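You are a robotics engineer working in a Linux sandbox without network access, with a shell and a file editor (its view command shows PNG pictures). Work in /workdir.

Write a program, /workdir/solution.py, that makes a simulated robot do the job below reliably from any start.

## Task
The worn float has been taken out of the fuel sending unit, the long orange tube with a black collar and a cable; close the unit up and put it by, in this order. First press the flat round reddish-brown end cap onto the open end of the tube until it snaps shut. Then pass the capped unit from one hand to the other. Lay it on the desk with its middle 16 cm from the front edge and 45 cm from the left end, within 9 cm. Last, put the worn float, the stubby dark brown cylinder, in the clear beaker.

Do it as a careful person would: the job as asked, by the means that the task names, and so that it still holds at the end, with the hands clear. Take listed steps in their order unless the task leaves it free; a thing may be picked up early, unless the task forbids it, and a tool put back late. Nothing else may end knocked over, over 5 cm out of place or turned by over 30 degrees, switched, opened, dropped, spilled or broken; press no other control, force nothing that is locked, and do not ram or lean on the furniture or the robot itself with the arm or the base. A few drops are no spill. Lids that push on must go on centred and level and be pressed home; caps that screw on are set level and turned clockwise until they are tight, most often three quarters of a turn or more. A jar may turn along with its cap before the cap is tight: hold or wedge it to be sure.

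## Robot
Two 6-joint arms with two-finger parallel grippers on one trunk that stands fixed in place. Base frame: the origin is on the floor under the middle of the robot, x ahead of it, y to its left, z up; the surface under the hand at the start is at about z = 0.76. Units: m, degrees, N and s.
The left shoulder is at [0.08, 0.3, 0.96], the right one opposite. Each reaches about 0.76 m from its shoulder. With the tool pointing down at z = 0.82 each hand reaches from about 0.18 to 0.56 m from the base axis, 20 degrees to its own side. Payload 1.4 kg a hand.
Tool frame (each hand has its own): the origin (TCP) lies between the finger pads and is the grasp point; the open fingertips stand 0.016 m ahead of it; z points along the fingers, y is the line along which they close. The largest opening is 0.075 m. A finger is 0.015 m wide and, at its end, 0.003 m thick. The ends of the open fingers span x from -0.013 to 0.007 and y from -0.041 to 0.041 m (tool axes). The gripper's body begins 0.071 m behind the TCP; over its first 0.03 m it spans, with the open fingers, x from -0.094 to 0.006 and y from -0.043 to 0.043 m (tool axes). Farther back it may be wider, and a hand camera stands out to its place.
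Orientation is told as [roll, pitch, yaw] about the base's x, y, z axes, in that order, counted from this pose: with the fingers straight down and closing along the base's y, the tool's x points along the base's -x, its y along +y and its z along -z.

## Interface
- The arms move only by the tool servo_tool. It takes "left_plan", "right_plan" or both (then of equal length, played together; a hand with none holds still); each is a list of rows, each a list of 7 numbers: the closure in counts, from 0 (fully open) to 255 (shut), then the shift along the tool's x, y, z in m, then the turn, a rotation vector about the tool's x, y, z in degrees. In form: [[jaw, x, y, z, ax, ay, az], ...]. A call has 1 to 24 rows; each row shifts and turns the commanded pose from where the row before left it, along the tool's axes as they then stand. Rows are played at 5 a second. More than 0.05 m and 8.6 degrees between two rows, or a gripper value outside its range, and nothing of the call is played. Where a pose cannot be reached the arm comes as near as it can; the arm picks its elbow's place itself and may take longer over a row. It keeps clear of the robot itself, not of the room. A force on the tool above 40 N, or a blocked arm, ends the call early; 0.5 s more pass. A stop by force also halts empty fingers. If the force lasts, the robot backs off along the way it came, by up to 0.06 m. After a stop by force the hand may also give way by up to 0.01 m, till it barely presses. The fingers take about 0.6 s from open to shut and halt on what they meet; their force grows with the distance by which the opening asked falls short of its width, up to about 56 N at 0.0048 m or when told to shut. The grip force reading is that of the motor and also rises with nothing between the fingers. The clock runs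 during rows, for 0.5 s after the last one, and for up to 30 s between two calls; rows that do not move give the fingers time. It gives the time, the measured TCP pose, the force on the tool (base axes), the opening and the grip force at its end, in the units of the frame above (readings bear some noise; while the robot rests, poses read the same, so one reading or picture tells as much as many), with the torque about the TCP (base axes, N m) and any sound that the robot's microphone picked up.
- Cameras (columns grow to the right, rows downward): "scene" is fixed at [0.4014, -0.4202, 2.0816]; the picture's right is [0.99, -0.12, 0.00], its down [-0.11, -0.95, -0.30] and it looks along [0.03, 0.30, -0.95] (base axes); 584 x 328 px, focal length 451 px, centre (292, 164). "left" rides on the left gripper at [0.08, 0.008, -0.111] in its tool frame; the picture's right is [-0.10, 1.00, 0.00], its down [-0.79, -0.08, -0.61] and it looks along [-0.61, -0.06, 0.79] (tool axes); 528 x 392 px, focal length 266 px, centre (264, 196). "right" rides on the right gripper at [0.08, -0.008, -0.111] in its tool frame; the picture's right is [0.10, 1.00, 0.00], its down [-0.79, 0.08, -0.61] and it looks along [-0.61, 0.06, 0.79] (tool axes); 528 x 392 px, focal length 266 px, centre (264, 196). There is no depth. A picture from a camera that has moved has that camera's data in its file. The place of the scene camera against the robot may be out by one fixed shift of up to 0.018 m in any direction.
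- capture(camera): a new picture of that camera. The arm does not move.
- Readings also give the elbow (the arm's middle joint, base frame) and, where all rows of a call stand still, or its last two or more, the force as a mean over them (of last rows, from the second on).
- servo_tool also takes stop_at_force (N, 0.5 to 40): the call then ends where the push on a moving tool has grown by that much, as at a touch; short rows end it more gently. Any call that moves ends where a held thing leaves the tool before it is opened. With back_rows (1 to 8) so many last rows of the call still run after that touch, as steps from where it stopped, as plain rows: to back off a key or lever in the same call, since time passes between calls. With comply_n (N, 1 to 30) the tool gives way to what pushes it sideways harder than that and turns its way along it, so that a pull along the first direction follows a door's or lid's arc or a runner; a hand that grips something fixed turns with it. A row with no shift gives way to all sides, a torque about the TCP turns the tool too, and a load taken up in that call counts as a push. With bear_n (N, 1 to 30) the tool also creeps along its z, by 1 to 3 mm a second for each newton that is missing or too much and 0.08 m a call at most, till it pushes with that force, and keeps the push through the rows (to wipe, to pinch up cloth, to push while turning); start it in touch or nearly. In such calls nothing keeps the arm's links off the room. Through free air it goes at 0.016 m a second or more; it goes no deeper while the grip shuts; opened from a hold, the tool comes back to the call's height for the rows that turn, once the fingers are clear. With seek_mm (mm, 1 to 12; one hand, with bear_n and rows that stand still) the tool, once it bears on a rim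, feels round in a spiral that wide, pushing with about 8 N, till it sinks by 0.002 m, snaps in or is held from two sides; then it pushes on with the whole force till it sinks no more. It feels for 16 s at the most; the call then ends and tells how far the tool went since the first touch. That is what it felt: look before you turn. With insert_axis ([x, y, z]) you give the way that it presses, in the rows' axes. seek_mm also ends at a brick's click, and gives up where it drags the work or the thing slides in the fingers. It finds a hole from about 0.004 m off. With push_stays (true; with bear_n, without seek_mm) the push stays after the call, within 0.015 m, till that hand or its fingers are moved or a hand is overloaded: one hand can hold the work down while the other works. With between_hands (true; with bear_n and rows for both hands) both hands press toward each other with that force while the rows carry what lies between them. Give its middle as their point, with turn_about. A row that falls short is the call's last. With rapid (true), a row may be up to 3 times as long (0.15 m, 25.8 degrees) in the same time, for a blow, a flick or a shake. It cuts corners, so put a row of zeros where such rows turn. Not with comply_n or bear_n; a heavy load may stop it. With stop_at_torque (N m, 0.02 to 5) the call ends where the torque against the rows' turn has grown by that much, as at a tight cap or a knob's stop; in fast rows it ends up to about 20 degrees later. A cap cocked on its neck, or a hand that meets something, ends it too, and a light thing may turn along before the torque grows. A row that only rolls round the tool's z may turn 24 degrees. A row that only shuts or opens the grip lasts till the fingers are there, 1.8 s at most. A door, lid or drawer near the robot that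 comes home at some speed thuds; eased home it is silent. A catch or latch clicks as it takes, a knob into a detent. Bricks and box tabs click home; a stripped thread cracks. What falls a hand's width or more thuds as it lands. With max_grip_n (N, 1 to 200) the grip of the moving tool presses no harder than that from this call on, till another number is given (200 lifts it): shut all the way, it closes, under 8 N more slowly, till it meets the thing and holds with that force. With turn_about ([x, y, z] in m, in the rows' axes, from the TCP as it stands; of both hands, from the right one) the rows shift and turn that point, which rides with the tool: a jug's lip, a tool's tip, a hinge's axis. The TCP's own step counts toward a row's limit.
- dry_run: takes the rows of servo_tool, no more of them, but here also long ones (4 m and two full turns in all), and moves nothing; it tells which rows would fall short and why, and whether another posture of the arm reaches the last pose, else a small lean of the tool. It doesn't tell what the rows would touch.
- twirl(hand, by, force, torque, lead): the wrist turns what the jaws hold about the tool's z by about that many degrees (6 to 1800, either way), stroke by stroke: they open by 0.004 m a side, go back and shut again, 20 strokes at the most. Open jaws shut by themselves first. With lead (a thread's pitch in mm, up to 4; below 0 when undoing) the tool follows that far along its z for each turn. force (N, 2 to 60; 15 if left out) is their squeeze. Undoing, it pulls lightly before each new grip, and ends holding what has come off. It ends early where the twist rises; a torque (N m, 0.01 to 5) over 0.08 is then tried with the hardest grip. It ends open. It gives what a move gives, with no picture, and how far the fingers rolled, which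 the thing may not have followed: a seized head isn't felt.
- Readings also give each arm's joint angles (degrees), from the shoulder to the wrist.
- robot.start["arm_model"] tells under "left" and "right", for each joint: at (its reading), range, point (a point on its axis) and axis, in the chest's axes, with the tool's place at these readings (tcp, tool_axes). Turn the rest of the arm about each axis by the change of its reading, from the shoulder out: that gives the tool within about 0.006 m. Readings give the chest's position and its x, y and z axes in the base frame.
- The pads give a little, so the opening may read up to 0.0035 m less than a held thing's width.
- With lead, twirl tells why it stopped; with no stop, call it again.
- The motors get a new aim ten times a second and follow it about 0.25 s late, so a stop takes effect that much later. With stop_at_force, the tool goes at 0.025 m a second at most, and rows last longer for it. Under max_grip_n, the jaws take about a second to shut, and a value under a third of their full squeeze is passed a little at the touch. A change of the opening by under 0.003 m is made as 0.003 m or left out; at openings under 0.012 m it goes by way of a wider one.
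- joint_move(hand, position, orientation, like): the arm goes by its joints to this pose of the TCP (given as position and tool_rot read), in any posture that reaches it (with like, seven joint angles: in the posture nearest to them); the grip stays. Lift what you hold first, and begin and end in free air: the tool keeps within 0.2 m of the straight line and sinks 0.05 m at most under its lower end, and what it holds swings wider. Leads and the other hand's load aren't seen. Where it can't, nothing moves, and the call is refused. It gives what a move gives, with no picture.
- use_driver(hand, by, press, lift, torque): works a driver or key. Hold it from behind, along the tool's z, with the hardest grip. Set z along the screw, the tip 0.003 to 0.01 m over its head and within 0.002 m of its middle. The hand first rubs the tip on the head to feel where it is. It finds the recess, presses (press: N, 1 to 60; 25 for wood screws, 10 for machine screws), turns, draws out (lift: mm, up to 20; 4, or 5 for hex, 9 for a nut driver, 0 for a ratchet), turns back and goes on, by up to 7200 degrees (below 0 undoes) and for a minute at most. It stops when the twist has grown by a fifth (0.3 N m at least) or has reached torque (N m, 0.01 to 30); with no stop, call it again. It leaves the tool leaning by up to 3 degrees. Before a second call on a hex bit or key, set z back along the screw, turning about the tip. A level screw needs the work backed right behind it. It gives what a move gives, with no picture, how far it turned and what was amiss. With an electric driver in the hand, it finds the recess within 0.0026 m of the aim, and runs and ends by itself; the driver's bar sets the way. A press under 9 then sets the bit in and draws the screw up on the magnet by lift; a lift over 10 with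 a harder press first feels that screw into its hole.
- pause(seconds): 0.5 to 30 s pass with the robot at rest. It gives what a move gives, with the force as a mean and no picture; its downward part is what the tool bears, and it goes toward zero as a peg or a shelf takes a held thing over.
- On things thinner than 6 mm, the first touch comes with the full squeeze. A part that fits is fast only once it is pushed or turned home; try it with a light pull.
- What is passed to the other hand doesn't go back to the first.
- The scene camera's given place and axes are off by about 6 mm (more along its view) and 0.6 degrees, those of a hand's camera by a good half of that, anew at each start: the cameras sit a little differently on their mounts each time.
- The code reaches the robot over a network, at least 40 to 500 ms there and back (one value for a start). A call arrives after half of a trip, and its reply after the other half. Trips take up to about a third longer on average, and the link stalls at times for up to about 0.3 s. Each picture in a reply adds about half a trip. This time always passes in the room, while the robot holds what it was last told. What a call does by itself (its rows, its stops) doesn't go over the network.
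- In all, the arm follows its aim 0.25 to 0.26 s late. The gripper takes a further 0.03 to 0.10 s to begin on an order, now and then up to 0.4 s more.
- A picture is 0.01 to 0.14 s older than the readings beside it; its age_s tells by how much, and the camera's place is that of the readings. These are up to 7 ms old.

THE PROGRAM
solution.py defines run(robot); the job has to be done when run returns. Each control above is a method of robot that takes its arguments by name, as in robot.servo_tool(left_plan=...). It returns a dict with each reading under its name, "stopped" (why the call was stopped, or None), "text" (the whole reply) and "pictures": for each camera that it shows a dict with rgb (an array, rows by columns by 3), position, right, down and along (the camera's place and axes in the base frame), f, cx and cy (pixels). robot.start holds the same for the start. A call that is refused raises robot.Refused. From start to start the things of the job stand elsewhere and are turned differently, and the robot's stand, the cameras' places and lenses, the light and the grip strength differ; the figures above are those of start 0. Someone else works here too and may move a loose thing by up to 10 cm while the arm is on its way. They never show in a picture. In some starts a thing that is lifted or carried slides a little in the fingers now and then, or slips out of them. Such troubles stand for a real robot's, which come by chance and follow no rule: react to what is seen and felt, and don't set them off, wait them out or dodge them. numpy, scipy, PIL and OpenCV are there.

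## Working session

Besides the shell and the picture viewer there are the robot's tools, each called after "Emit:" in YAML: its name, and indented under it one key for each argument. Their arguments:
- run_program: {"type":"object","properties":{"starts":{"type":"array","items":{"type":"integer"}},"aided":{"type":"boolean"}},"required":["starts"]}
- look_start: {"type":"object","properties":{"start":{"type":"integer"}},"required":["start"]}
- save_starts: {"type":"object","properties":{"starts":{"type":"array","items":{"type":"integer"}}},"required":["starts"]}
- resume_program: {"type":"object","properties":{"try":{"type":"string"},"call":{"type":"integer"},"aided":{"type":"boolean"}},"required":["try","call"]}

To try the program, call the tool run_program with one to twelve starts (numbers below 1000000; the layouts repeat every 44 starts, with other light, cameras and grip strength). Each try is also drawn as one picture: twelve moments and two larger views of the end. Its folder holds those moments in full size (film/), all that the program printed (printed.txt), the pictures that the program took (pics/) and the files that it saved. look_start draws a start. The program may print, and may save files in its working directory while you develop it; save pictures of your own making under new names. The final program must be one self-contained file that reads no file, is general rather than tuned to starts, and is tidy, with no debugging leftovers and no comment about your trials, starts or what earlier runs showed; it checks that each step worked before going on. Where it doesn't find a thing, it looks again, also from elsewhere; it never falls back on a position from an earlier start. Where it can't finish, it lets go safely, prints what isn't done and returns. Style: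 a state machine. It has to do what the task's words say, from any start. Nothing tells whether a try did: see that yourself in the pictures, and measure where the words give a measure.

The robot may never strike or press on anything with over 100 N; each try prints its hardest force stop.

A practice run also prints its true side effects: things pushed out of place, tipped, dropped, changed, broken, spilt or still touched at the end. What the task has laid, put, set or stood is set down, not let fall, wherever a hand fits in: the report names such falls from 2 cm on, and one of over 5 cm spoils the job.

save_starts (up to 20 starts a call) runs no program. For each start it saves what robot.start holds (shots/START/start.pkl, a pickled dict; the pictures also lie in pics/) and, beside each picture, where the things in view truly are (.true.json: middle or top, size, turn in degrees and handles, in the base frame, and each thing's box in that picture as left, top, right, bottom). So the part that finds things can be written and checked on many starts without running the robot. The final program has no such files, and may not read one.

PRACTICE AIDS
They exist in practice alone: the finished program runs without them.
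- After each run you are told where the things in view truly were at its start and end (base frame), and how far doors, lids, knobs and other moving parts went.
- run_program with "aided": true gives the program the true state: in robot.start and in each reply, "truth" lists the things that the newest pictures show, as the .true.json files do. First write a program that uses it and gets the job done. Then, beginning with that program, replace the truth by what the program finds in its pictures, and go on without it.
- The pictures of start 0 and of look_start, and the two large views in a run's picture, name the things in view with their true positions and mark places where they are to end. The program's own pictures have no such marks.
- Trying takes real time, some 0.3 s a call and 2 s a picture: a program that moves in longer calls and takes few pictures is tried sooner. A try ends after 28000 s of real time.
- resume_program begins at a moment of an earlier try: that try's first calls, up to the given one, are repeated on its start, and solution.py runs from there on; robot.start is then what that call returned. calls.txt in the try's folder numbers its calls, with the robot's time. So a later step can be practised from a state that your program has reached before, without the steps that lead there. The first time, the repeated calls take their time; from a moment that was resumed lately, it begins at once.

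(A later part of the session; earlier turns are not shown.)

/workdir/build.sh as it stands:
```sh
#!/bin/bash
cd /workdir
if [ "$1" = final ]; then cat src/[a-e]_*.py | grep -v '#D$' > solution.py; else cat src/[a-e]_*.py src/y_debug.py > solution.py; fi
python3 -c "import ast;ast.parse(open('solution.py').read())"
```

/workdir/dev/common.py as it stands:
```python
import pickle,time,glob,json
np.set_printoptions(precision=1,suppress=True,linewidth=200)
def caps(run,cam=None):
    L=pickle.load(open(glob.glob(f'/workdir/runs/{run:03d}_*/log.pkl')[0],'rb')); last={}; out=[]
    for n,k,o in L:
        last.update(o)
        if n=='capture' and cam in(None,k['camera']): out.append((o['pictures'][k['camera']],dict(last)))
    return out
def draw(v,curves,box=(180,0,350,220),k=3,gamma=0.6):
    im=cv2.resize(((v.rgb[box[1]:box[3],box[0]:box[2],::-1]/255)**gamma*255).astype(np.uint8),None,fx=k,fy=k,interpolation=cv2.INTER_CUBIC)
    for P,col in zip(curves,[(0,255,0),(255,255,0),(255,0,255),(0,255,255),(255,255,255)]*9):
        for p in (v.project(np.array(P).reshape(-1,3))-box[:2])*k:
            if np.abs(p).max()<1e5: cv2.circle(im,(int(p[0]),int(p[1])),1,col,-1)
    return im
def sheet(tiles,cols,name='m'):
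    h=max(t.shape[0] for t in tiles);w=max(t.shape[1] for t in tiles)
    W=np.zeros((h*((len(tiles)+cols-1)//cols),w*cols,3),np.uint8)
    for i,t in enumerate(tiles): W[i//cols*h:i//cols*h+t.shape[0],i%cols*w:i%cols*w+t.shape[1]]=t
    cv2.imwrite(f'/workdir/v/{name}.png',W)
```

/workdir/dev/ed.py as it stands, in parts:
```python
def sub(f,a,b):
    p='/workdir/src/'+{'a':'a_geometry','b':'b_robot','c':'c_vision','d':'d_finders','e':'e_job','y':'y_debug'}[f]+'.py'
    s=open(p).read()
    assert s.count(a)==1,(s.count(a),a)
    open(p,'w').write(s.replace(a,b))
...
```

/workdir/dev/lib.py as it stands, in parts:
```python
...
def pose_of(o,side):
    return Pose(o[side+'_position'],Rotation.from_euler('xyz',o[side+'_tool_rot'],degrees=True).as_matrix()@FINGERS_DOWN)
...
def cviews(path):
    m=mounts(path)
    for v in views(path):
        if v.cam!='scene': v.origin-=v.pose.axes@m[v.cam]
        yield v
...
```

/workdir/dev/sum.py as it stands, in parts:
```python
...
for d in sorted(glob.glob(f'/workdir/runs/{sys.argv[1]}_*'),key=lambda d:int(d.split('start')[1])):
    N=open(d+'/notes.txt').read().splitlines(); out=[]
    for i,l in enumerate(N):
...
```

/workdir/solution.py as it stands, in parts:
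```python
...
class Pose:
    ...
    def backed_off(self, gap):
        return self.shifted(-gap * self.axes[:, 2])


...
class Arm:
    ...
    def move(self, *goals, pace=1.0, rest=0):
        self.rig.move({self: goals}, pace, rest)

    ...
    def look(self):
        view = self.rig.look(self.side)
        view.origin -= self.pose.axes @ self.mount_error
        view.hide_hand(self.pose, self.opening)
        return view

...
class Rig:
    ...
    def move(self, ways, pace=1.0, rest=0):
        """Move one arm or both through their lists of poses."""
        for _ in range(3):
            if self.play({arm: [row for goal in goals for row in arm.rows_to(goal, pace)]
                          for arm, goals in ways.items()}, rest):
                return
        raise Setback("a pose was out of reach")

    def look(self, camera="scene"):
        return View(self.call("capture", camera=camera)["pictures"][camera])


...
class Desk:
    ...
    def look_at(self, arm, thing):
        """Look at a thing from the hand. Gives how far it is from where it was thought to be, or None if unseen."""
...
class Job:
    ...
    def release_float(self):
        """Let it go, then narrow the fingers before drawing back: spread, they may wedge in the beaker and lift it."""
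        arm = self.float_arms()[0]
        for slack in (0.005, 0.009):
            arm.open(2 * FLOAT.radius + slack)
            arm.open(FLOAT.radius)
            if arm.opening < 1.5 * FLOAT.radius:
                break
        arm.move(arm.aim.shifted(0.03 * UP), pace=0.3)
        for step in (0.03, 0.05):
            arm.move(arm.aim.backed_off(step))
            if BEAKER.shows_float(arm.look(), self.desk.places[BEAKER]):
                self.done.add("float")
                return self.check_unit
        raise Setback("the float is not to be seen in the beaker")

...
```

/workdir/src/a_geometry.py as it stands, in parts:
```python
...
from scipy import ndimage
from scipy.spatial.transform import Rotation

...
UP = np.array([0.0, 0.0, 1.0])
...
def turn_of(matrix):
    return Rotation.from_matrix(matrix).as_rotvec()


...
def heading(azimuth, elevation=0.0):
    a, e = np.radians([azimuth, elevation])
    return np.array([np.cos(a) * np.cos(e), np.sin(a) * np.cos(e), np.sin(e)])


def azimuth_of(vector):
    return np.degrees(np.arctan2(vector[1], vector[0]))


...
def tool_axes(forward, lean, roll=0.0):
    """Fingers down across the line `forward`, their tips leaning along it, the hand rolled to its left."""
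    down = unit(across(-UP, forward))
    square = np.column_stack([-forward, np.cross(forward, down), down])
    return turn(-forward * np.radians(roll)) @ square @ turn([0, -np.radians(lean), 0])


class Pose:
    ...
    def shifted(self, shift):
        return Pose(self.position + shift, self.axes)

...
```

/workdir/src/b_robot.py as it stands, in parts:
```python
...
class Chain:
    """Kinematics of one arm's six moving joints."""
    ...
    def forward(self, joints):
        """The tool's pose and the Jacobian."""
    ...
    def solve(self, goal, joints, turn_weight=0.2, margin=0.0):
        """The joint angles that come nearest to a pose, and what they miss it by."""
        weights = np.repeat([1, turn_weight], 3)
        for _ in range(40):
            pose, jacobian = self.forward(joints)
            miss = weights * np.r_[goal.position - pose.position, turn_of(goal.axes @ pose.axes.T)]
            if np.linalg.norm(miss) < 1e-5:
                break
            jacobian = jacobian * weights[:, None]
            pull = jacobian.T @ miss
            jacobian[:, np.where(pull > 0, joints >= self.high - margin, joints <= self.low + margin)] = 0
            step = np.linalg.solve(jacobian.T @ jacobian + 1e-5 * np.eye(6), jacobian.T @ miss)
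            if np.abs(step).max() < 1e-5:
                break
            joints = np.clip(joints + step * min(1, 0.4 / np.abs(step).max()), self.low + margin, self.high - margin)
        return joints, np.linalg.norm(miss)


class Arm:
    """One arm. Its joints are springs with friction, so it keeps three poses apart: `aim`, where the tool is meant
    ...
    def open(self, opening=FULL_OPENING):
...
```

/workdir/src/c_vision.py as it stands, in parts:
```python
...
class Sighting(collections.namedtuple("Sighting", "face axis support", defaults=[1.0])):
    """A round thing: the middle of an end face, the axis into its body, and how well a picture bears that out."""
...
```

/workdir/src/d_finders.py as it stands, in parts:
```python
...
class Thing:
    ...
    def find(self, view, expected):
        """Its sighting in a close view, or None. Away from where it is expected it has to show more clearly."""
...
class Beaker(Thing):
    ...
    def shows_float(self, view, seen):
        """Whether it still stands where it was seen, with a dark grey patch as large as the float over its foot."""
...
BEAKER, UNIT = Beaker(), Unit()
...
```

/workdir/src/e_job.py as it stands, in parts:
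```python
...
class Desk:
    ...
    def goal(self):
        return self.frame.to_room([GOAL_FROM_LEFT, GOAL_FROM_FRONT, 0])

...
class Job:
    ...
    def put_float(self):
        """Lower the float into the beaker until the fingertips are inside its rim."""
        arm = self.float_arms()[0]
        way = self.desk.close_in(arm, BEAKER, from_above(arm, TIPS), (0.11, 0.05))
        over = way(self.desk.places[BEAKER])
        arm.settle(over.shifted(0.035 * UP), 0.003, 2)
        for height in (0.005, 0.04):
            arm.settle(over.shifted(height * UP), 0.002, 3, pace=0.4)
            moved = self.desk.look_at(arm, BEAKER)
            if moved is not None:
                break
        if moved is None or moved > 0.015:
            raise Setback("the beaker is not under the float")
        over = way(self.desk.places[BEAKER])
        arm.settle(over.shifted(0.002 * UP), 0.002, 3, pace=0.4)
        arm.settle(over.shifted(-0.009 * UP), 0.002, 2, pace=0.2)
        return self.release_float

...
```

```bash
cd /workdir && cat > /tmp/ik.py <<'E'
exec(open('dev/lib.py').read())
from scipy.optimize import least_squares
import time
L=pickle.load(open('runs/066_start318/log.pkl','rb'))
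ch=Chain(L[0][2],'right'); M=0.7*Arm.MARGIN
def best(goal,w=0.1):
    f=lambda q:(lambda p:np.r_[goal.position-p.position,w*turn_of(goal.axes@p.axes.T)])(ch.forward(q)[0])
    r=least_squares(f,Arm.EASY,bounds=(ch.low+M,ch.high-M)); return r.x,np.linalg.norm(r.fun)
p=pose_of(L[149][2],'right')
for dz in np.arange(0,0.06,0.005):
    g=p.shifted(dz*UP); q,e=ch.solve(g,Arm.EASY,0.1,M); qb,eb=best(g)
    print(round(dz,3),np.degrees(q).round(1),round(e*1e3,1),np.degrees(qb).round(1),round(eb*1e3,1))
rng=np.random.default_rng(0); bad=[];n=0;t=0
for i in range(400):
    way=heading(rng.uniform(-60,70)); g=Pose(np.array([.08,-.3,rng.uniform(.78,1.1)])+rng.uniform(.15,.62)*way,tool_axes(heading(azimuth_of(way)+rng.uniform(-60,60)),rng.uniform(0,70),rng.uniform(-60,20)*(i%2)))
    t0=time.process_time(); q,e=ch.solve(g,Arm.EASY,0.1,M); t+=time.process_time()-t0; qb,eb=best(g)
    n+=eb>1e-4
    if e>eb+0.001: bad.append((round(e*1e3,1),round(eb*1e3,1)))
print('unreachable',n,'bad',len(bad),'ms',t/400*1e3); print(sorted(bad,key=lambda b:b[1]))
E
python3 /tmp/ik.py
```

```text
0.0 [20.7 65.4 31.1 62.3 90.  -0.4] 0.0 [20.7 65.4 31.1 62.4 90.  -0.4] 0.0
0.005 [20.7 66.  28.9 64.  90.  -0.4] 0.0 [20.7 66.  28.9 64.  90.  -0.4] 0.0
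0.01 [20.7 66.7 26.2 65.9 90.  -0.4] 0.0 [20.7 66.8 26.2 66.  90.  -0.4] 0.0
0.015 [20.7 68.  22.6 68.3 90.  -0.4] 0.0 [20.7 68.  22.6 68.3 90.  -0.4] 0.0
0.02 [20.7 67.9 21.6 69.2 90.  -0.4] 18.1 [20.7 67.9 21.6 69.1 90.  -0.4] 0.5
0.025 [20.7 70.7 21.6 73.2 90.  -0.4] 2.2 [20.7 67.4 21.6 69.4 90.  -0.4] 1.1
0.03 [20.7 72.1 21.6 75.7 90.  -0.4] 5.1 [20.7 66.8 21.6 69.6 90.  -0.4] 1.7
0.035 [20.7 73.5 21.6 78.1 90.  -0.4] 9.1 [20.7 66.3 21.6 69.8 90.  -0.4] 2.3
0.04 [20.7 74.9 21.6 80.6 90.  -0.4] 14.2 [20.7 65.7 21.6 70.  90.  -0.4] 3.0
0.045 [20.7 76.3 21.6 83.  90.  -0.4] 20.3 [20.7 65.2 21.6 70.2 90.  -0.4] 3.7
0.05 [20.7 62.4 21.6 73.5 90.  -0.4] 130.6 [20.7 64.7 21.6 70.3 90.  -0.4] 4.4
0.055 [20.7 61.9 21.6 73.5 90.  -0.4] 129.0 [20.7 64.1 21.6 70.5 90.  -0.4] 5.1
unreachable 112 bad 43 ms 2.135850579999994
[(np.float64(13.4), np.float64(1.2)), (np.float64(49.6), np.float64(1.3)), (np.float64(20.1), np.float64(1.9)), (np.float64(126.7), np.float64(6.0)), (np.float64(19.5), np.float64(7.2)), (np.float64(97.4), np.float64(9.2)), (np.float64(123.8), np.float64(9.9)), (np.float64(26.0), np.float64(10.5)), (np.float64(18.4), np.float64(12.2)), (np.float64(25.5), np.float64(12.7)), (np.float64(27.4), np.float64(14.9)), (np.float64(56.7), np.float64(15.2)), (np.float64(128.9), np.float64(15.9)), (np.float64(145.1), np.float64(16.8)), (np.float64(29.0), np.float64(17.5)), (np.float64(126.1), np.float64(17.6)), (np.float64(27.2), np.float64(18.7)), (np.float64(133.1), np.float64(20.7)), (np.float64(139.9), np.float64(20.9)), (np.float64(130.1), np.float64(21.0)), (np.float64(140.7), np.float64(24.7)), (np.float64(114.7), np.float64(24.9)), (np.float64(30.4), np.float64(25.6)), (np.float64(148.9), np.float64(25.7)), (np.float64(36.9), np.float64(27.9)), (np.float64(34.5), np.float64(28.7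)), (np.float64(36.9), np.float64(28.8)), (np.float64(33.6), np.float64(28.9)), (np.float64(37.9), np.float64(29.6)), (np.float64(139.0), np.float64(33.6)), (np.float64(36.2), np.float64(33.9)), (np.float64(142.2), np.float64(34.1)), (np.float64(42.0), np.float64(34.4)), (np.float64(122.3), np.float64(36.3)), (np.float64(132.2), np.float64(37.9)), (np.float64(120.4), np.float64(38.6)), (np.float64(46.2), np.float64(43.3)), (np.float64(45.9), np.float64(43.6)), (np.float64(146.3), np.float64(52.9)), (np.float64(139.0), np.float64(54.1)), (np.float64(152.7), np.float64(55.1)), (np.float64(85.2), np.float64(57.9)), (np.float64(137.8), np.float64(60.6))]
```

```bash
cd /workdir && cp src/b_robot.py dev/b_robot_066.py && sed -n 1,30p src/a_geometry.py && cat dev/ed.py && python3 - <<'E'
exec(open('dev/ed.py').read())
s=open('src/b_robot.py').read()
a=s.index("        weights = np.repeat([1, turn_weight], 3)\n"); b=s.index("        return joints, np.linalg.norm(miss)")
s=s[:a]+'''        weights, low, high = np.repeat([1, turn_weight], 3), self.low + margin, self.high - margin
        joints = np.clip(joints, low, high)
        for _ in range(40):
            pose, jacobian = self.forward(joints)
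            miss = weights * np.r_[goal.position - pose.position, turn_of(goal.axes @ pose.axes.T)]
            damped = np.vstack([jacobian * weights[:, None], (0.003 + np.linalg.norm(miss) / 2) * np.eye(6)])
            room = np.maximum(low - joints, -0.4), np.minimum(high - joints, 0.4)
            step = lsq_linear(damped, np.r_[miss, np.zeros(6)], room, "bvls").x
            if np.abs(step).max() < 1e-4:
                break
            joints = joints + step
'''+s[b:]
open('src/b_robot.py','w').write(s)
sub('a',"from scipy.spatial","from scipy.optimize import lsq_linear\nfrom scipy.spatial")
E
sed -n 1,20p src/a_geometry.py; python3 /tmp/ik.py
```

```text
"""Cap the fuel sending unit, pass it to the other hand, lay it by, and put the worn float in the beaker."""

import collections
import contextlib
import itertools

import cv2
import numpy as np
from scipy import ndimage
from scipy.spatial.transform import Rotation

DESK_Z = 0.76
UP = np.array([0.0, 0.0, 1.0])
FINGERS_DOWN = np.diag([-1.0, 1.0, -1.0])
FULL_OPENING = 0.075
FINGERTIP_Z = 0.0143

GOAL_FROM_FRONT, GOAL_FROM_LEFT, GOAL_RADIUS = 0.16, 0.45, 0.09
# The desk's front left part, which is free of instruments.
BARE_WIDTH, BARE_DEPTH = 0.38, 0.3

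UNIT_LENGTH = 0.383
TUBE_LENGTH = 0.274
TUBE_RADIUS = 0.0223
BORE_RADIUS = 0.0185
COLLAR_RADIUS = 0.0345
# Along the tube, counted from the collar: the unit's centre of mass and its middle.
BALANCE, MIDDLE = 0.059, TUBE_LENGTH - UNIT_LENGTH / 2


def sub(f,a,b):
    p='/workdir/src/'+{'a':'a_geometry','b':'b_robot','c':'c_vision','d':'d_finders','e':'e_job','y':'y_debug'}[f]+'.py'
    s=open(p).read()
    assert s.count(a)==1,(s.count(a),a)
    open(p,'w').write(s.replace(a,b))
def span(f,a,z,b):
    p='/workdir/src/'+{'a':'a_geometry','b':'b_robot','c':'c_vision','d':'d_finders','e':'e_job','y':'y_debug'}[f]+'.py'
    s=open(p).read()
    assert s.count(a)==1,(s.count(a),a)
    i=s.index(a); j=s.index(z,i) if z else len(s)
    open(p,'w').write(s[:i]+b+s[j:])
"""Cap the fuel sending unit, pass it to the other hand, lay it by, and put the worn float in the beaker."""

import collections
import contextlib
import itertools

import cv2
import numpy as np
from scipy import ndimage
from scipy.optimize import lsq_linear
from scipy.spatial.transform import Rotation

DESK_Z = 0.76
UP = np.array([0.0, 0.0, 1.0])
FINGERS_DOWN = np.diag([-1.0, 1.0, -1.0])
FULL_OPENING = 0.075
FINGERTIP_Z = 0.0143

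GOAL_FROM_FRONT, GOAL_FROM_LEFT, GOAL_RADIUS = 0.16, 0.45, 0.09
# The desk's front left part, which is free of instruments.
0.0 [20.7 65.4 31.1 62.4 90.  -0.4] 0.0 [20.7 65.4 31.1 62.4 90.  -0.4] 0.0
0.005 [20.7 66.  28.9 64.  90.  -0.4] 0.0 [20.7 66.  28.9 64.  90.  -0.4] 0.0
0.01 [20.7 66.7 26.2 65.9 90.  -0.4] 0.0 [20.7 66.8 26.2 66.  90.  -0.4] 0.0
0.015 [20.7 68.  22.6 68.3 90.  -0.4] 0.0 [20.7 68.  22.6 68.3 90.  -0.4] 0.0
0.02 [20.7 67.9 21.6 69.1 90.  -0.4] 0.5 [20.7 67.9 21.6 69.1 90.  -0.4] 0.5
0.025 [20.7 67.4 21.6 69.4 90.  -0.4] 1.1 [20.7 67.4 21.6 69.4 90.  -0.4] 1.1
0.03 [20.7 66.8 21.6 69.6 90.  -0.4] 1.7 [20.7 66.8 21.6 69.6 90.  -0.4] 1.7
0.035 [20.7 66.3 21.6 69.8 90.  -0.4] 2.3 [20.7 66.3 21.6 69.8 90.  -0.4] 2.3
0.04 [20.7 65.7 21.6 70.  90.  -0.4] 3.0 [20.7 65.7 21.6 70.  90.  -0.4] 3.0
0.045 [20.7 65.2 21.6 70.2 90.  -0.4] 3.7 [20.7 65.2 21.6 70.2 90.  -0.4] 3.7
0.05 [20.7 64.7 21.6 70.3 90.  -0.4] 4.4 [20.7 64.7 21.6 70.3 90.  -0.4] 4.4
0.055 [20.7 64.1 21.6 70.5 90.  -0.4] 5.1 [20.7 64.1 21.6 70.5 90.  -0.4] 5.1
unreachable 112 bad 0 ms 1.7388039574999972
[]
```

```bash
cd /workdir && python3 - <<'E'
exec(open('dev/ed.py').read())
sub('b',"if np.abs(step).max() < 1e-4:","if np.abs(step).max() < 2e-5:")
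E
cat > /tmp/ik2.py <<'E'
exec(open('dev/lib.py').read())
import time
g={}; exec(open('src/a_geometry.py').read(),g); exec(open('dev/b_robot_066.py').read(),g)
from scipy.optimize import least_squares
files=sorted(glob.glob('runs/0[56]*/log.pkl'))[-14:]
n=0;bad=0;worst=0;tn=to=0
for f in files:
    L=pickle.load(open(f,'rb'))
    for side in('left','right'):
        ch=Chain(L[0][2],side); old=g['Chain'](L[0][2],side); last=None
        for nme,k,o,t in L:
            if side+'_position' not in o or o[side+'_position']==last: continue
            last=o[side+'_position']; p=pose_of(o,side); qa=np.radians(o[side+'_joint angles'])[Chain.USED]
            t0=time.process_time(); q,e=ch.solve(p,Arm.EASY,0.1,0.7*Arm.MARGIN); t1=time.process_time(); qo,eo=old.solve(p,Arm.EASY,0.1,0.7*Arm.MARGIN); tn+=t1-t0; to+=time.process_time()-t1
            n+=1
            if e>eo+1e-4 or np.abs(q-qo).max()>0.01: print(f,side,t,np.degrees(qa).round(0),np.degrees(q).round(0),round(e*1e3,2),round(eo*1e3,2))
print(n,tn/n,to/n)
rng=np.random.default_rng(1); ch=Chain(L[0][2],'right'); old=g['Chain'](L[0][2],'right'); c=collections.Counter(); M=0.7*Arm.MARGIN; bad=[]
for i in range(2500):
    way=heading(rng.uniform(-60,80)); p=Pose(np.array([.08,-.3,rng.uniform(.77,1.1)])+rng.uniform(.12,.65)*way,tool_axes(heading(azimuth_of(way)+rng.uniform(-90,90)),rng.uniform(0,80),rng.uniform(-70,20)*(i%2)))
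    c[ch.solve(p,Arm.EASY,margin=Arm.MARGIN)[1]<1e-3, old.solve(p,Arm.EASY,margin=Arm.MARGIN)[1]<1e-3]+=1
    if i<900:
        f=lambda q:(lambda r:np.r_[p.position-r.position,0.1*turn_of(p.axes@r.axes.T)])(ch.forward(q)[0])
        eb=np.linalg.norm(least_squares(f,Arm.EASY,bounds=(ch.low+M,ch.high-M)).fun); e=ch.solve(p,Arm.EASY,0.1,M)[1]
        if e>eb+3e-4: bad.append((round(float(e)*1e3,1),round(float(eb)*1e3,1)))
print(c,bad)
E
python3 /tmp/ik2.py | tail -30
```

```text
2356 0.0013484355687606202 0.0009899352898981343
Counter({(np.False_, np.False_): 1335, (np.True_, np.True_): 1163, (np.True_, np.False_): 2}) []
```

```bash
cd /workdir && cat > /tmp/b.py <<'E'
exec(open('dev/lib.py').read())
from multiprocessing import Pool
def one(f):
    run=f.split('/')[1]; out=[]
    notes=open(f.replace('log.pkl','notes.txt')).read()
    import re
    m=re.findall(r'close beaker <\[([^\]]*)\]',notes.split('STATE release_float')[0])
    if not m or 'STATE release_float' not in notes: return run,None
    face=np.array(m[-1].split(),float)/1e3; rng=np.random.default_rng(len(notes))
    for v in cviews(run):
        if v.tag=='release_float':
            exp=Sighting(face+0.06*heading(rng.uniform(0,360)),-UP); r=BEAKER.find(v,exp)
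            out.append(None if r is None else (round(float(np.linalg.norm(r.face-face))*1e3),round(float(r.support),2),bool(BEAKER.shows_float(v,r))))
    return run,out
files=sorted(glob.glob('runs/0[56]*/log.pkl'))[-40:]
with Pool(4) as p:
    for r in p.map(one,files): print(r)
E
nproc; timeout 550 python3 /tmp/b.py
```

```text
2
('056_start303', [(3, 0.82, True)])
('056_start347', [(2, 0.72, True)])
('056_start391', [(5, 0.68, True)])
('056_start435', [(2, 0.81, True)])
('057_start262', [(3, 0.78, True)])
('057_start263', [(11, 0.74, True)])
('057_start264', [(3, 0.77, True)])
('057_start265', [(2, 0.9, True)])
('057_start266', [None])
('057_start267', [(4, 0.76, True)])
('057_start268', [(1, 0.71, True)])
('057_start269', [(2, 0.79, True)])
('057_start270', [(2, 0.69, True)])
('057_start271', [(1, 0.74, True)])
('057_start391', [(4, 0.74, True)])
('057_start479', [(3, 0.76, True)])
('059_start273', None)
('060_start259', [(3, 0.73, True)])
('060_start262', [(4, 0.82, True)])
('060_start263', [(2, 0.75, True)])
('060_start265', [(4, 0.83, True)])
('060_start267', [(3, 0.73, True)])
('060_start269', [(2, 0.83, True)])
('060_start273', [(2, 0.75, True)])
('060_start274', [(5, 0.68, True)])
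('060_start277', [(2, 0.84, True)])
('060_start278', [(4, 0.75, True)])
('060_start283', [(2, 0.83, True)])
('060_start391', [(4, 0.78, True)])
('061_start249', [(2, 0.81, True)])
('061_start260', [(1, 0.69, True)])
('061_start262', [(3, 0.78, True)])
('061_start265', [(2, 0.85, True)])
('061_start267', [(2, 0.75, True)])
('061_start273', [(1, 0.72, True)])
('061_start274', [(2, 0.68, True)])
('061_start277', [(2, 0.8, True)])
('061_start391', [(5, 0.74, True)])
('064_start307', None)
('066_start318', [None, None])
```

```bash
cd /workdir && python3 - <<'E'
exec(open('dev/ed.py').read())
sub('e','''        for step in (0.03, 0.05):
            arm.move(arm.aim.backed_off(step))
            if BEAKER.shows_float(arm.look(), self.desk.places[BEAKER]):
                self.done.add("float")
                return self.check_unit
''','''        for step in (0.03, 0.05, 0.03):
            arm.move(arm.aim.backed_off(step))
            if BEAKER.shows_float(arm.look(), self.desk.places[BEAKER]):
                self.done.add("float")
                return self.check_unit
            self.desk.look_at(arm, BEAKER)
''')
E
./build.sh final && python3 dev/lint.py; wc -l solution.py; cp solution.py dev/final_067.py
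```

```text
undefined set()
unknown attrs []
unused defs ['run']
unused globals []
long []
1516 solution.py
```

Emit:
run_program:
  starts: [318,321,322,323,324,325,326,327,328,329,330,331]

```text
start 318: the program ran to its end; ended at 185 s after 136 calls; force stops 0; side effects: none; picture: runs/067_start318/film.png
truly, at the start (base frame, m): fuel sending unit middle [0.487, 0.268, 0.794], turned -154.0 degrees; desk front top [0.517, -0.238, 0.76], turned -85.0 degrees; old sender float middle [0.447, -0.087, 0.775], turned 124.0 degrees; lab beaker middle [0.587, -0.1, 0.807], turned 106.0 degrees; sender connector middle [0.393, 0.22, 0.767], turned 72.0 degrees; connector latch middle [0.377, 0.209, 0.767], turned to -0.0 degrees (shut 0.0, open 14.0); sender cable middle [0.555, 0.191, 0.782]; sender end cap middle [0.496, 0.011, 0.765], turned -85.0 degrees; keyboard tray middle [0.596, -0.111, 0.648], slid to 0.0 (shut 0.0, open 0.28); fuse holder cap middle [0.756, -0.19, 0.821], turned -85.0 degrees; test probe middle [0.658, 0.037, 0.768], turned 113.0 degrees; tester switch middle [0.752, -0.149, 0.814], turned to -10.0 degrees (shut -10.0, open 10.0); fuse dish middle [0.782, -0.281, 0.77], turned -85.0 degrees; test probe middle [0.684, 0.03, 0.768], turned 108.0 degrees; fuel gauge tester middle [0.78, -0.135, 0.795], turned -85.0 degrees; black lead plug middle [0.75, 0.085, 0.797], turned -65.0 degrees
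truly, at the end (base frame, m): fuel sending unit middle [0.511, 0.107, 0.794], turned 145.0 degrees; desk front top [0.517, -0.238, 0.76], turned -85.0 degrees; old sender float middle [0.598, -0.096, 0.78], turned 107.0 degrees; lab beaker middle [0.587, -0.1, 0.807], turned 106.0 degrees
truly, parts that move: connector latch turns from 0 (shut) to 14 (open) degrees: -0 at the start, -0 to -0 on the way, -0 at the end; keyboard tray slides from 0 (shut) to 280 (open) mm: 0 at the start, 0 to 0 on the way, 0 at the end; tester switch turns from -10 (shut) to 10 (open) degrees: -10 at the start, -10 to -10 on the way, -10 at the end; multimeter dial turns from 0 (shut) to 135 (open) degrees: 0 at the start, 0 to 0 on the way, 0 at the end

start 321: the program ran to its end; ended at 218 s after 143 calls; force stops 0; side effects: none; picture: runs/067_start321/film.png
truly, at the start (base frame, m): fuel sending unit middle [0.449, 0.238, 0.794], turned -158.0 degrees; desk front top [0.447, -0.269, 0.76], turned -89.0 degrees; old sender float middle [0.356, -0.021, 0.775], turned 41.0 degrees; lab beaker middle [0.533, -0.137, 0.807], turned -144.0 degrees; sender connector middle [0.352, 0.195, 0.767], turned 68.0 degrees; connector latch middle [0.335, 0.186, 0.767], turned to -0.0 degrees (shut 0.0, open 14.0); sender cable middle [0.512, 0.156, 0.782]; fuse holder cap middle [0.689, -0.236, 0.821], turned -89.0 degrees; sender end cap middle [0.441, -0.02, 0.765], turned -89.0 degrees; tester switch middle [0.688, -0.195, 0.814], turned to -10.0 degrees (shut -10.0, open 10.0); fuse dish middle [0.709, -0.328, 0.77], turned -89.0 degrees; fuel gauge tester middle [0.716, -0.183, 0.795], turned -89.0 degrees; test probe middle [0.605, -0.004, 0.768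], turned 109.0 degrees; test probe middle [0.631, -0.012, 0.768], turned 105.0 degrees; tester battery middle [0.757, -0.137, 0.796], turned -89.0 degrees; black lead plug middle [0.7, 0.039, 0.797], turned -69.0 degrees
truly, at the end (base frame, m): fuel sending unit middle [0.489, 0.085, 0.795], turned 128.0 degrees; desk front top [0.447, -0.269, 0.76], turned -89.0 degrees; old sender float middle [0.533, -0.138, 0.779], turned 160.0 degrees; lab beaker middle [0.533, -0.137, 0.807], turned -144.0 degrees
truly, parts that move: connector latch turns from 0 (shut) to 14 (open) degrees: -0 at the start, -0 to -0 on the way, -0 at the end; tester switch turns from -10 (shut) to 10 (open) degrees: -10 at the start, -10 to -10 on the way, -10 at the end; multimeter dial turns from 0 (shut) to 135 (open) degrees: 0 at the start, 0 to 0 on the way, 0 at the end; fuel gauge needle turns from 0 (shut) to 100 (open) degrees: -0 at the start, -0 to -0 on the way, -0 at the end; caliper slider slides from 0 (shut) to 150 (open) mm: 0 at the start, 0 to 0 on the way, 0 at the end

start 322: the program ran to its end; ended at 175 s after 135 calls; force stops 0; side effects: none; picture: runs/067_start322/film.png
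truly, at the start (base frame, m): fuel sending unit middle [0.486, 0.15, 0.794], turned -166.0 degrees; desk front top [0.414, -0.352, 0.76], turned -97.0 degrees; old sender float middle [0.355, -0.121, 0.775], turned -58.0 degrees; lab beaker middle [0.423, -0.272, 0.807], turned -75.0 degrees; sender connector middle [0.384, 0.122, 0.767], turned 60.0 degrees; connector latch middle [0.366, 0.114, 0.767], turned to -0.0 degrees (shut 0.0, open 14.0); sender end cap middle [0.442, -0.104, 0.765], turned -97.0 degrees; fuse holder cap middle [0.657, -0.352, 0.821], turned -97.0 degrees; tester switch middle [0.662, -0.312, 0.814], turned to -10.0 degrees (shut -10.0, open 10.0); sender cable middle [0.537, 0.06, 0.782]; fuel gauge tester middle [0.692, -0.304, 0.795], turned -97.0 degrees; test probe middle [0.606, -0.111, 0.768], turned 101.0 degrees; test probe middle [0.631, -0.122, 0.768], turned 97.0 degrees; fuse dish middle [0.664, -0.447, 0.77], turned -97.0 degrees; tester battery middle [0.739, -0.264, 0.796], turned -97.0 degrees; red lead plug middle [0.721, -0.116, 0.797], turned -77.0 degrees
truly, at the end (base frame, m): fuel sending unit middle [0.513, 0.012, 0.795], turned 119.0 degrees; desk front top [0.414, -0.352, 0.76], turned -97.0 degrees; old sender float middle [0.419, -0.286, 0.779], turned -84.0 degrees; lab beaker middle [0.423, -0.272, 0.807], turned -75.0 degrees
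truly, parts that move: connector latch turns from 0 (shut) to 14 (open) degrees: -0 at the start, -0 to -0 on the way, -0 at the end; tester switch turns from -10 (shut) to 10 (open) degrees: -10 at the start, -10 to -10 on the way, -10 at the end; multimeter dial turns from 0 (shut) to 135 (open) degrees: 0 at the start, 0 to 0 on the way, 0 at the end; fuel gauge needle turns from 0 (shut) to 100 (open) degrees: -0 at the start, -0 to -0 on the way, -0 at the end

start 323: the program ran to its end; ended at 179 s after 136 calls; force stops 0; side effects: none; picture: runs/067_start323/film.png
truly, at the start (base frame, m): fuel sending unit middle [0.467, 0.181, 0.794], turned -163.0 degrees; desk front top [0.423, -0.325, 0.76], turned -93.0 degrees; old sender float middle [0.362, -0.251, 0.775], turned 58.0 degrees; lab beaker middle [0.442, -0.309, 0.807], turned -67.0 degrees; sender connector middle [0.367, 0.147, 0.767], turned 63.0 degrees; connector latch middle [0.35, 0.138, 0.767], turned to -0.0 degrees (shut 0.0, open 14.0); sender end cap middle [0.438, -0.075, 0.765], turned -93.0 degrees; sender cable middle [0.523, 0.094, 0.782]; fuse holder cap middle [0.666, -0.311, 0.821], turned -93.0 degrees; tester switch middle [0.668, -0.271, 0.814], turned to -10.0 degrees (shut -10.0, open 10.0); fuel gauge tester middle [0.697, -0.261, 0.795], turned -93.0 degrees; fuse dish middle [0.678, -0.405, 0.77], turned -93.0 degrees; test probe middle [0.602, -0.073, 0.768], turned 104.0 degrees; test probe middle [0.627, -0.083, 0.768], turned 100.0 degrees; tester battery middle [0.743, -0.219, 0.796], turned -93.0 degrees; red lead plug middle [0.717, -0.072, 0.797], turned -73.0 degrees
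truly, at the end (base frame, m): fuel sending unit middle [0.472, 0.038, 0.794], turned 125.0 degrees; old sender float middle [0.431, -0.317, 0.779], turned 75.0 degrees; lab beaker middle [0.442, -0.31, 0.807], turned -67.0 degrees
truly, parts that move: connector latch turns from 0 (shut) to 14 (open) degrees: -0 at the start, -0 to -0 on the way, -0 at the end; tester switch turns from -10 (shut) to 10 (open) degrees: -10 at the start, -10 to -10 on the way, -10 at the end; multimeter dial turns from 0 (shut) to 135 (open) degrees: 0 at the start, 0 to 0 on the way, 0 at the end; fuel gauge needle turns from 0 (shut) to 100 (open) degrees: -0 at the start, -0 to -0 on the way, -0 at the end; monitor power key slides from 0 (shut) to 1 (open) mm: -0 at the start, -0 to -0 on the way, -0 at the end; caliper slider slides from 0 (shut) to 150 (open) mm: 0 at the start, 0 to 0 on the way, 0 at the end; keyboard tray slides from 0 (shut) to 280 (open) mm: 0 at the start, 0 to 0 on the way, 0 at the end

start 324: the program ran to its end; ended at 180 s after 141 calls; force stops 0; side effects: none; picture: runs/067_start324/film.png
truly, at the start (base frame, m): fuel sending unit middle [0.412, 0.196, 0.794], turned -155.0 degrees; desk front top [0.436, -0.311, 0.76], turned -86.0 degrees; old sender float middle [0.492, -0.116, 0.775], turned 26.0 degrees; lab beaker middle [0.494, -0.293, 0.807], turned -81.0 degrees; sender connector middle [0.317, 0.149, 0.767], turned 71.0 degrees; sender cable middle [0.479, 0.118, 0.782]; sender end cap middle [0.417, -0.061, 0.765], turned -86.0 degrees; fuse holder cap middle [0.675, -0.265, 0.821], turned -86.0 degrees; tester switch middle [0.672, -0.224, 0.814], turned to -10.0 degrees (shut -10.0, open 10.0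); fuel gauge tester middle [0.7, -0.211, 0.795], turned -86.0 degrees; fuse dish middle [0.7, -0.356, 0.77], turned -86.0 degrees; smoked five amp fuse middle [0.702, -0.379, 0.767], turned -86.0 degrees; test probe middle [0.58, -0.037, 0.768], turned 112.0 degrees; test probe middle [0.606, -0.044, 0.768], turned 108.0 degrees; tester battery middle [0.739, -0.162, 0.796], turned -86.0 degrees; black lead plug middle [0.673, 0.01, 0.797], turned -66.0 degrees
truly, at the end (base frame, m): fuel sending unit middle [0.462, 0.046, 0.795], turned 132.0 degrees; desk front top [0.436, -0.311, 0.76], turned -86.0 degrees; old sender float middle [0.5, -0.287, 0.78], turned 177.0 degrees; lab beaker middle [0.495, -0.293, 0.807], turned -81.0 degrees
truly, parts that move: tester switch turns from -10 (shut) to 10 (open) degrees: -10 at the start, -10 to -10 on the way, -10 at the end; multimeter dial turns from 0 (shut) to 135 (open) degrees: 0 at the start, 0 to 0 on the way, 0 at the end; connector latch turns from 0 (shut) to 14 (open) degrees: -0 at the start, -0 to -0 on the way, -0 at the end; fuel gauge needle turns from 0 (shut) to 100 (open) degrees: -0 at the start, -0 to -0 on the way, -0 at the end; monitor power key slides from 0 (shut) to 1 (open) mm: -0 at the start, -0 to -0 on the way, -0 at the end

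start 325: the program ran to its end; ended at 179 s after 142 calls; force stops 0; side effects: none; picture: runs/067_start325/film.png
truly, at the start (base frame, m): fuel sending unit middle [0.429, 0.291, 0.794], turned -154.0 degrees; desk front top [0.459, -0.216, 0.76], turned -85.0 degrees; old sender float middle [0.479, -0.117, 0.775], turned -38.0 degrees; lab beaker middle [0.479, -0.213, 0.807], turned -63.0 degrees; sender connector middle [0.335, 0.242, 0.767], turned 72.0 degrees; connector latch middle [0.319, 0.232, 0.767], turned to -0.0 degrees (shut 0.0, open 14.0); sender cable middle [0.497, 0.213, 0.782]; sender end cap middle [0.438, 0.033, 0.765], turned -85.0 degrees; test probe middle [0.6, 0.06, 0.768], turned 113.0 degrees; fuse holder cap middle [0.698, -0.166, 0.821], turned -85.0 degrees; five amp fuse middle [0.724, -0.256, 0.767], turned -80.0 degrees; tester switch middle [0.695, -0.126, 0.814], turned to -10.0 degrees (shut -10.0, open 10.0); fuse dish middle [0.724, -0.258, 0.77], turned -85.0 degrees; test probe middle [0.626, 0.053, 0.768], turned 109.0 degrees; one amp fuse middle [0.722, -0.232, 0.767], turned -90.0 degrees; fifteen amp fuse middle [0.729, -0.268, 0.767], turned -90.0 degrees
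truly, at the end (base frame, m): fuel sending unit middle [0.45, 0.128, 0.794], turned 138.0 degrees; desk front top [0.459, -0.216, 0.76], turned -85.0 degrees; old sender float middle [0.477, -0.218, 0.78], turned -78.0 degrees; lab beaker middle [0.48, -0.213, 0.807], turned -63.0 degrees
truly, parts that move: connector latch turns from 0 (shut) to 14 (open) degrees: -0 at the start, -0 to -0 on the way, -0 at the end; tester switch turns from -10 (shut) to 10 (open) degrees: -10 at the start, -10 to -10 on the way, -10 at the end; fuel gauge needle turns from 0 (shut) to 100 (open) degrees: -0 at the start, -0 to -0 on the way, -0 at the end; multimeter dial turns from 0 (shut) to 135 (open) degrees: 0 at the start, 0 to 0 on the way, 0 at the end; caliper slider slides from 0 (shut) to 150 (open) mm: 0 at the start, 0 to 0 on the way, 0 at the end

start 326: the program ran to its end; ended at 223 s after 141 calls; force stops 0; side effects: none; picture: runs/067_start326/film.png
truly, at the start (base frame, m): fuel sending unit middle [0.495, 0.219, 0.794], turned -162.0 degrees; desk front top [0.458, -0.286, 0.76], turned -93.0 degrees; old sender float middle [0.381, -0.073, 0.775], turned -108.0 degrees; lab beaker middle [0.392, -0.254, 0.807], turned 63.0 degrees; sender connector middle [0.395, 0.184, 0.767], turned 64.0 degrees; connector latch middle [0.378, 0.175, 0.767], turned to -0.0 degrees (shut 0.0, open 14.0); sender cable middle [0.552, 0.134, 0.782]; sender end cap middle [0.469, -0.037, 0.765], turned -93.0 degrees; fuse holder cap middle [0.701, -0.269, 0.821], turned -93.0 degrees; tester switch middle [0.703, -0.229, 0.814], turned to -10.0 degrees (shut -10.0, open 10.0); fuse dish middle [0.715, -0.363, 0.77], turned -93.0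 degrees; fuel gauge tester middle [0.732, -0.219, 0.795], turned -93.0 degrees; test probe middle [0.633, -0.032, 0.768], turned 105.0 degrees; test probe middle [0.659, -0.042, 0.768], turned 101.0 degrees; tester battery middle [0.777, -0.176, 0.796], turned -93.0 degrees
truly, at the end (base frame, m): fuel sending unit middle [0.519, 0.067, 0.795], turned 126.0 degrees; desk front top [0.458, -0.286, 0.76], turned -93.0 degrees; old sender float middle [0.397, -0.256, 0.779], turned -159.0 degrees; lab beaker middle [0.389, -0.255, 0.807], turned 63.0 degrees
truly, parts that move: connector latch turns from 0 (shut) to 14 (open) degrees: -0 at the start, -0 to -0 on the way, -0 at the end; tester switch turns from -10 (shut) to 10 (open) degrees: -10 at the start, -10 to -10 on the way, -10 at the end; fuel gauge needle turns from 0 (shut) to 100 (open) degrees: -0 at the start, -0 to -0 on the way, -0 at the end; multimeter dial turns from 0 (shut) to 135 (open) degrees: 0 at the start, 0 to 0 on the way, 0 at the end; keyboard tray slides from 0 (shut) to 280 (open) mm: 0 at the start, 0 to 0 on the way, 0 at the end

start 327: the program ran to its end; ended at 172 s after 141 calls; force stops 0; side effects: none; picture: runs/067_start327/film.png
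truly, at the start (base frame, m): fuel sending unit middle [0.51, 0.195, 0.794], turned -165.0 degrees; desk front top [0.445, -0.308, 0.76], turned -96.0 degrees; old sender float middle [0.544, -0.116, 0.775], turned 165.0 degrees; lab beaker middle [0.367, -0.165, 0.807], turned 159.0 degrees; sender connector middle [0.409, 0.165, 0.767], turned 61.0 degrees; connector latch middle [0.391, 0.158, 0.767], turned to -0.0 degrees (shut 0.0, open 14.0); sender cable middle [0.562, 0.106, 0.782]; sender end cap middle [0.47, -0.059, 0.765], turned -96.0 degrees; fuse holder cap middle [0.688, -0.305, 0.821], turned -96.0 degrees; tester switch middle [0.693, -0.264, 0.814], turned to -10.0 degrees (shut -10.0, open 10.0); fuel gauge tester middle [0.722, -0.256, 0.795], turned -96.0 degrees; fuse dish middle [0.697, -0.399, 0.77], turned -96.0 degrees; test probe middle [0.634, -0.064, 0.768], turned 102.0 degrees; test probe middle [0.659, -0.076, 0.768], turned 98.0 degrees; tester battery middle [0.769, -0.216, 0.796], turned -96.0 degrees; red lead plug middle [0.749, -0.068, 0.797], turned -76.0 degrees
truly, at the end (base frame, m): fuel sending unit middle [0.495, 0.04, 0.794], turned -161.0 degrees; desk front top [0.445, -0.308, 0.76], turned -96.0 degrees; old sender float middle [0.372, -0.166, 0.779], turned 158.0 degrees; lab beaker middle [0.367, -0.165, 0.807], turned 159.0 degrees
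truly, parts that move: connector latch turns from 0 (shut) to 14 (open) degrees: -0 at the start, -0 to -0 on the way, -0 at the end; tester switch turns from -10 (shut) to 10 (open) degrees: -10 at the start, -10 to -10 on the way, -10 at the end; multimeter dial turns from 0 (shut) to 135 (open) degrees: 0 at the start, 0 to 0 on the way, 0 at the end; fuel gauge needle turns from 0 (shut) to 100 (open) degrees: -0 at the start, -0 to -0 on the way, -0 at the end; keyboard tray slides from 0 (shut) to 280 (open) mm: 0 at the start, 0 to 0 on the way, 0 at the end

start 328: the program ran to its end; ended at 172 s after 125 calls; force stops 0; side effects: none; picture: runs/067_start328/film.png
truly, at the start (base frame, m): fuel sending unit middle [0.45, 0.31, 0.794], turned -153.0 degrees; old sender float middle [0.435, -0.05, 0.775], turned -170.0 degrees; lab beaker middle [0.439, -0.135, 0.807], turned -6.0 degrees; sender connector middle [0.357, 0.259, 0.767], turned 73.0 degrees; keyboard tray middle [0.57, -0.065, 0.648], slid to 0.0 (shut 0.0, open 0.28); fuse holder cap middle [0.732, -0.139, 0.821], turned -83.0 degrees; sender end cap middle [0.466, 0.053, 0.765], turned -83.0 degrees; fuse dish middle [0.761, -0.229, 0.77], turned -83.0 degrees; tester switch middle [0.727, -0.099, 0.814], turned to -10.0 degrees (shut -10.0, open 10.0); fuel gauge tester middle [0.754, -0.084, 0.795], turned -83.0 degrees; sender cable middle [0.52, 0.235, 0.782]
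truly, at the end (base frame, m): fuel sending unit middle [0.471, 0.189, 0.794], turned 127.0 degrees; old sender float middle [0.449, -0.145, 0.779], turned 39.0 degrees; lab beaker middle [0.44, -0.134, 0.807], turned -6.0 degrees; sender end cap middle [0.283, 0.134, 0.78], turned -72.0 degrees
truly, parts that move: keyboard tray slides from 0 (shut) to 280 (open) mm: 0 at the start, 0 to 0 on the way, 0 at the end; tester switch turns from -10 (shut) to 10 (open) degrees: -10 at the start, -10 to -10 on the way, -10 at the end; multimeter dial turns from 0 (shut) to 135 (open) degrees: 0 at the start, 0 to 0 on the way, 0 at the end; connector latch turns from 0 (shut) to 14 (open) degrees: -0 at the start, -0 to -0 on the way, -0 at the end; fuel gauge needle turns from 0 (shut) to 100 (open) degrees: -0 at the start, -0 to -0 on the way, -0 at the end

start 329: the program ran to its end; ended at 206 s after 136 calls; force stops 0; side effects: none; picture: runs/067_start329/film.png
truly, at the start (base frame, m): fuel sending unit middle [0.258, 0.427, 0.794], turned -128.0 degrees; desk front top [0.575, 0.03, 0.76], turned -50.0 degrees; old sender float middle [0.47, 0.257, 0.775], turned 138.0 degrees; lab beaker middle [0.434, 0.085, 0.807], turned 71.0 degrees; sender connector middle [0.209, 0.331, 0.767], turned 108.0 degrees; sender cable middle [0.357, 0.403, 0.782]; sender end cap middle [0.413, 0.22, 0.765], turned -50.0 degrees; test probe middle [0.53, 0.335, 0.768], turned 148.0 degrees; test probe middle [0.555, 0.345, 0.768], turned 144.0 degrees; keyboard middle [0.483, 0.215, 0.669], turned -49.0 degrees; black lead plug middle [0.577, 0.428, 0.797], turned -30.0 degrees; red lead plug middle [0.612, 0.416, 0.797], turned -30.0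 degrees; multimeter dial middle [0.616, 0.465, 0.801], turned to 0.0 degrees (shut 0.0, open 135.0); keyboard tray middle [0.565, 0.179, 0.648], slid to 0.0 (shut 0.0, open 0.28); test lead middle [0.609, 0.478, 0.764]; multimeter middle [0.623, 0.478, 0.78], turned -30.0 degrees
truly, at the end (base frame, m): fuel sending unit middle [0.258, 0.427, 0.794], turned 146.0 degrees; desk front top [0.575, 0.03, 0.76], turned -50.0 degrees; old sender float middle [0.47, 0.257, 0.775], turned 138.0 degrees; lab beaker middle [0.434, 0.085, 0.807], turned 71.0 degrees; sender cable middle [0.356, 0.406, 0.786]; sender connector middle [0.209, 0.331, 0.768], turned 109.0 degrees; test probe middle [0.53, 0.335, 0.768], turned 148.0 degrees; sender end cap middle [0.414, 0.225, 0.765], turned -52.0 degrees; black lead plug middle [0.577, 0.428, 0.797], turned -30.0 degrees; test probe middle [0.555, 0.345, 0.768], turned 144.0 degrees; multimeter dial middle [0.616, 0.465, 0.801], turned to 0.0 degrees (shut 0.0, open 135.0); red lead plug middle [0.612, 0.416, 0.797], turned -30.0 degrees; test lead middle [0.609, 0.478, 0.764]; multimeter middle [0.623, 0.478, 0.78], turned -30.0 degrees; test lead middle [0.626, 0.489, 0.766]
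truly, parts that move: multimeter dial turns from 0 (shut) to 135 (open) degrees: 0 at the start, 0 to 0 on the way, 0 at the end; keyboard tray slides from 0 (shut) to 280 (open) mm: 0 at the start, 0 to 0 on the way, 0 at the end; caliper slider slides from 0 (shut) to 150 (open) mm: 0 at the start, 0 to 0 on the way, 0 at the end; tester switch turns from -10 (shut) to 10 (open) degrees: -10 at the start, -10 to -10 on the way, -10 at the end; fuel gauge needle turns from 0 (shut) to 100 (open) degrees: -0 at the start, -0 to -0 on the way, -0 at the end; connector latch turns from 0 (shut) to 14 (open) degrees: -0 at the start, -0 to -0 on the way, -0 at the end
take_unit: the unit is nowhere within the left hand's reach
take_unit: the unit is stuck fast and would have to be forced
Not done: press the cap onto the tube
Not done: pass the unit to the other hand
Not done: lay the unit at its place
Not done: put the float in the beaker

start 330: the program ran to its end; ended at 190 s after 132 calls; force stops 0; side effects: none; picture: runs/067_start330/film.png
truly, at the start (base frame, m): fuel sending unit middle [0.47, 0.234, 0.794], turned -160.0 degrees; desk front top [0.446, -0.272, 0.76], turned -91.0 degrees; old sender float middle [0.389, -0.039, 0.775], turned -28.0 degrees; lab beaker middle [0.5, -0.115, 0.807], turned 161.0 degrees; sender connector middle [0.372, 0.196, 0.767], turned 66.0 degrees; connector latch middle [0.354, 0.187, 0.767], turned to -0.0 degrees (shut 0.0, open 14.0); sender cable middle [0.529, 0.15, 0.782]; fuse holder cap middle [0.689, -0.249, 0.821], turned -91.0 degrees; sender end cap middle [0.451, -0.022, 0.765], turned -91.0 degrees; tester switch middle [0.69, -0.208, 0.814], turned to -10.0 degrees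 (shut -10.0, open 10.0); one amp fuse middle [0.706, -0.317, 0.767], turned -96.0 degrees; five amp fuse middle [0.705, -0.341, 0.767], turned -86.0 degrees; fuse dish middle [0.705, -0.342, 0.77], turned -91.0 degrees; smoked five amp fuse middle [0.705, -0.365, 0.767], turned -91.0 degrees; fuel gauge tester middle [0.718, -0.198, 0.795], turned -91.0 degrees; test probe middle [0.615, -0.014, 0.768], turned 107.0 degrees
truly, at the end (base frame, m): fuel sending unit middle [0.47, 0.093, 0.794], turned -157.0 degrees; old sender float middle [0.51, -0.109, 0.779], turned -46.0 degrees; lab beaker middle [0.5, -0.115, 0.807], turned 161.0 degrees
truly, parts that move: connector latch turns from 0 (shut) to 14 (open) degrees: -0 at the start, -0 to -0 on the way, -0 at the end; tester switch turns from -10 (shut) to 10 (open) degrees: -10 at the start, -10 to -10 on the way, -10 at the end; multimeter dial turns from 0 (shut) to 135 (open) degrees: 0 at the start, 0 to 0 on the way, 0 at the end; fuel gauge needle turns from 0 (shut) to 100 (open) degrees: -0 at the start, -0 to -0 on the way, -0 at the end

start 331: the program ran to its end; ended at 213 s after 134 calls; force stops 0; side effects: none; picture: runs/067_start331/film.png
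truly, at the start (base frame, m): fuel sending unit middle [0.443, 0.268, 0.794], turned -153.0 degrees; desk front top [0.487, -0.237, 0.76], turned -84.0 degrees; old sender float middle [0.37, -0.095, 0.775], turned 134.0 degrees; lab beaker middle [0.525, -0.201, 0.807], turned -115.0 degrees; sender connector middle [0.351, 0.217, 0.767], turned 73.0 degrees; connector latch middle [0.335, 0.206, 0.767], turned to -0.0 degrees (shut 0.0, open 14.0); sender cable middle [0.513, 0.192, 0.782]; sender end cap middle [0.459, 0.011, 0.765], turned -84.0 degrees; fuse holder cap middle [0.724, -0.182, 0.821], turned -84.0 degrees; test probe middle [0.62, 0.041, 0.768], turned 114.0 degrees; tester switch middle [0.719, -0.142, 0.814], turned to -10.0 degrees (shut -10.0, open 10.0); five amp fuse middle [0.752, -0.271, 0.767], turned -79.0 degrees; one amp fuse middle [0.75, -0.248, 0.767], turned -89.0 degrees; fuse dish middle [0.752, -0.273, 0.77], turned -84.0 degrees; test probe middle [0.646, 0.036, 0.768], turned 110.0 degrees; smoked five amp fuse middle [0.755, -0.295, 0.767], turned -84.0 degrees
truly, at the end (base frame, m): fuel sending unit middle [0.47, 0.156, 0.793], turned 111.0 degrees; desk front top [0.487, -0.237, 0.76], turned -84.0 degrees; old sender float middle [0.516, -0.213, 0.779], turned 116.0 degrees; lab beaker middle [0.524, -0.201, 0.807], turned -115.0 degrees
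truly, parts that move: connector latch turns from 0 (shut) to 14 (open) degrees: -0 at the start, -0 to -0 on the way, -0 at the end; tester switch turns from -10 (shut) to 10 (open) degrees: -10 at the start, -10 to -10 on the way, -10 at the end; multimeter dial turns from 0 (shut) to 135 (open) degrees: 0 at the start, 0 to 0 on the way, 0 at the end; fuel gauge needle turns from 0 (shut) to 100 (open) degrees: -0 at the start, -0 to -0 on the way, -0 at the end; caliper slider slides from 0 (shut) to 150 (open) mm: 0 at the start, 0 to 0 on the way, 0 at the end; caliper lock screw turns from 0 (shut) to 180 (open) degrees: 0 at the start, 0 to 0 on the way, 0 at the end; keyboard tray slides from 0 (shut) to 280 (open) mm: 0 at the start, 0 to 0 on the way, 0 at the end
```

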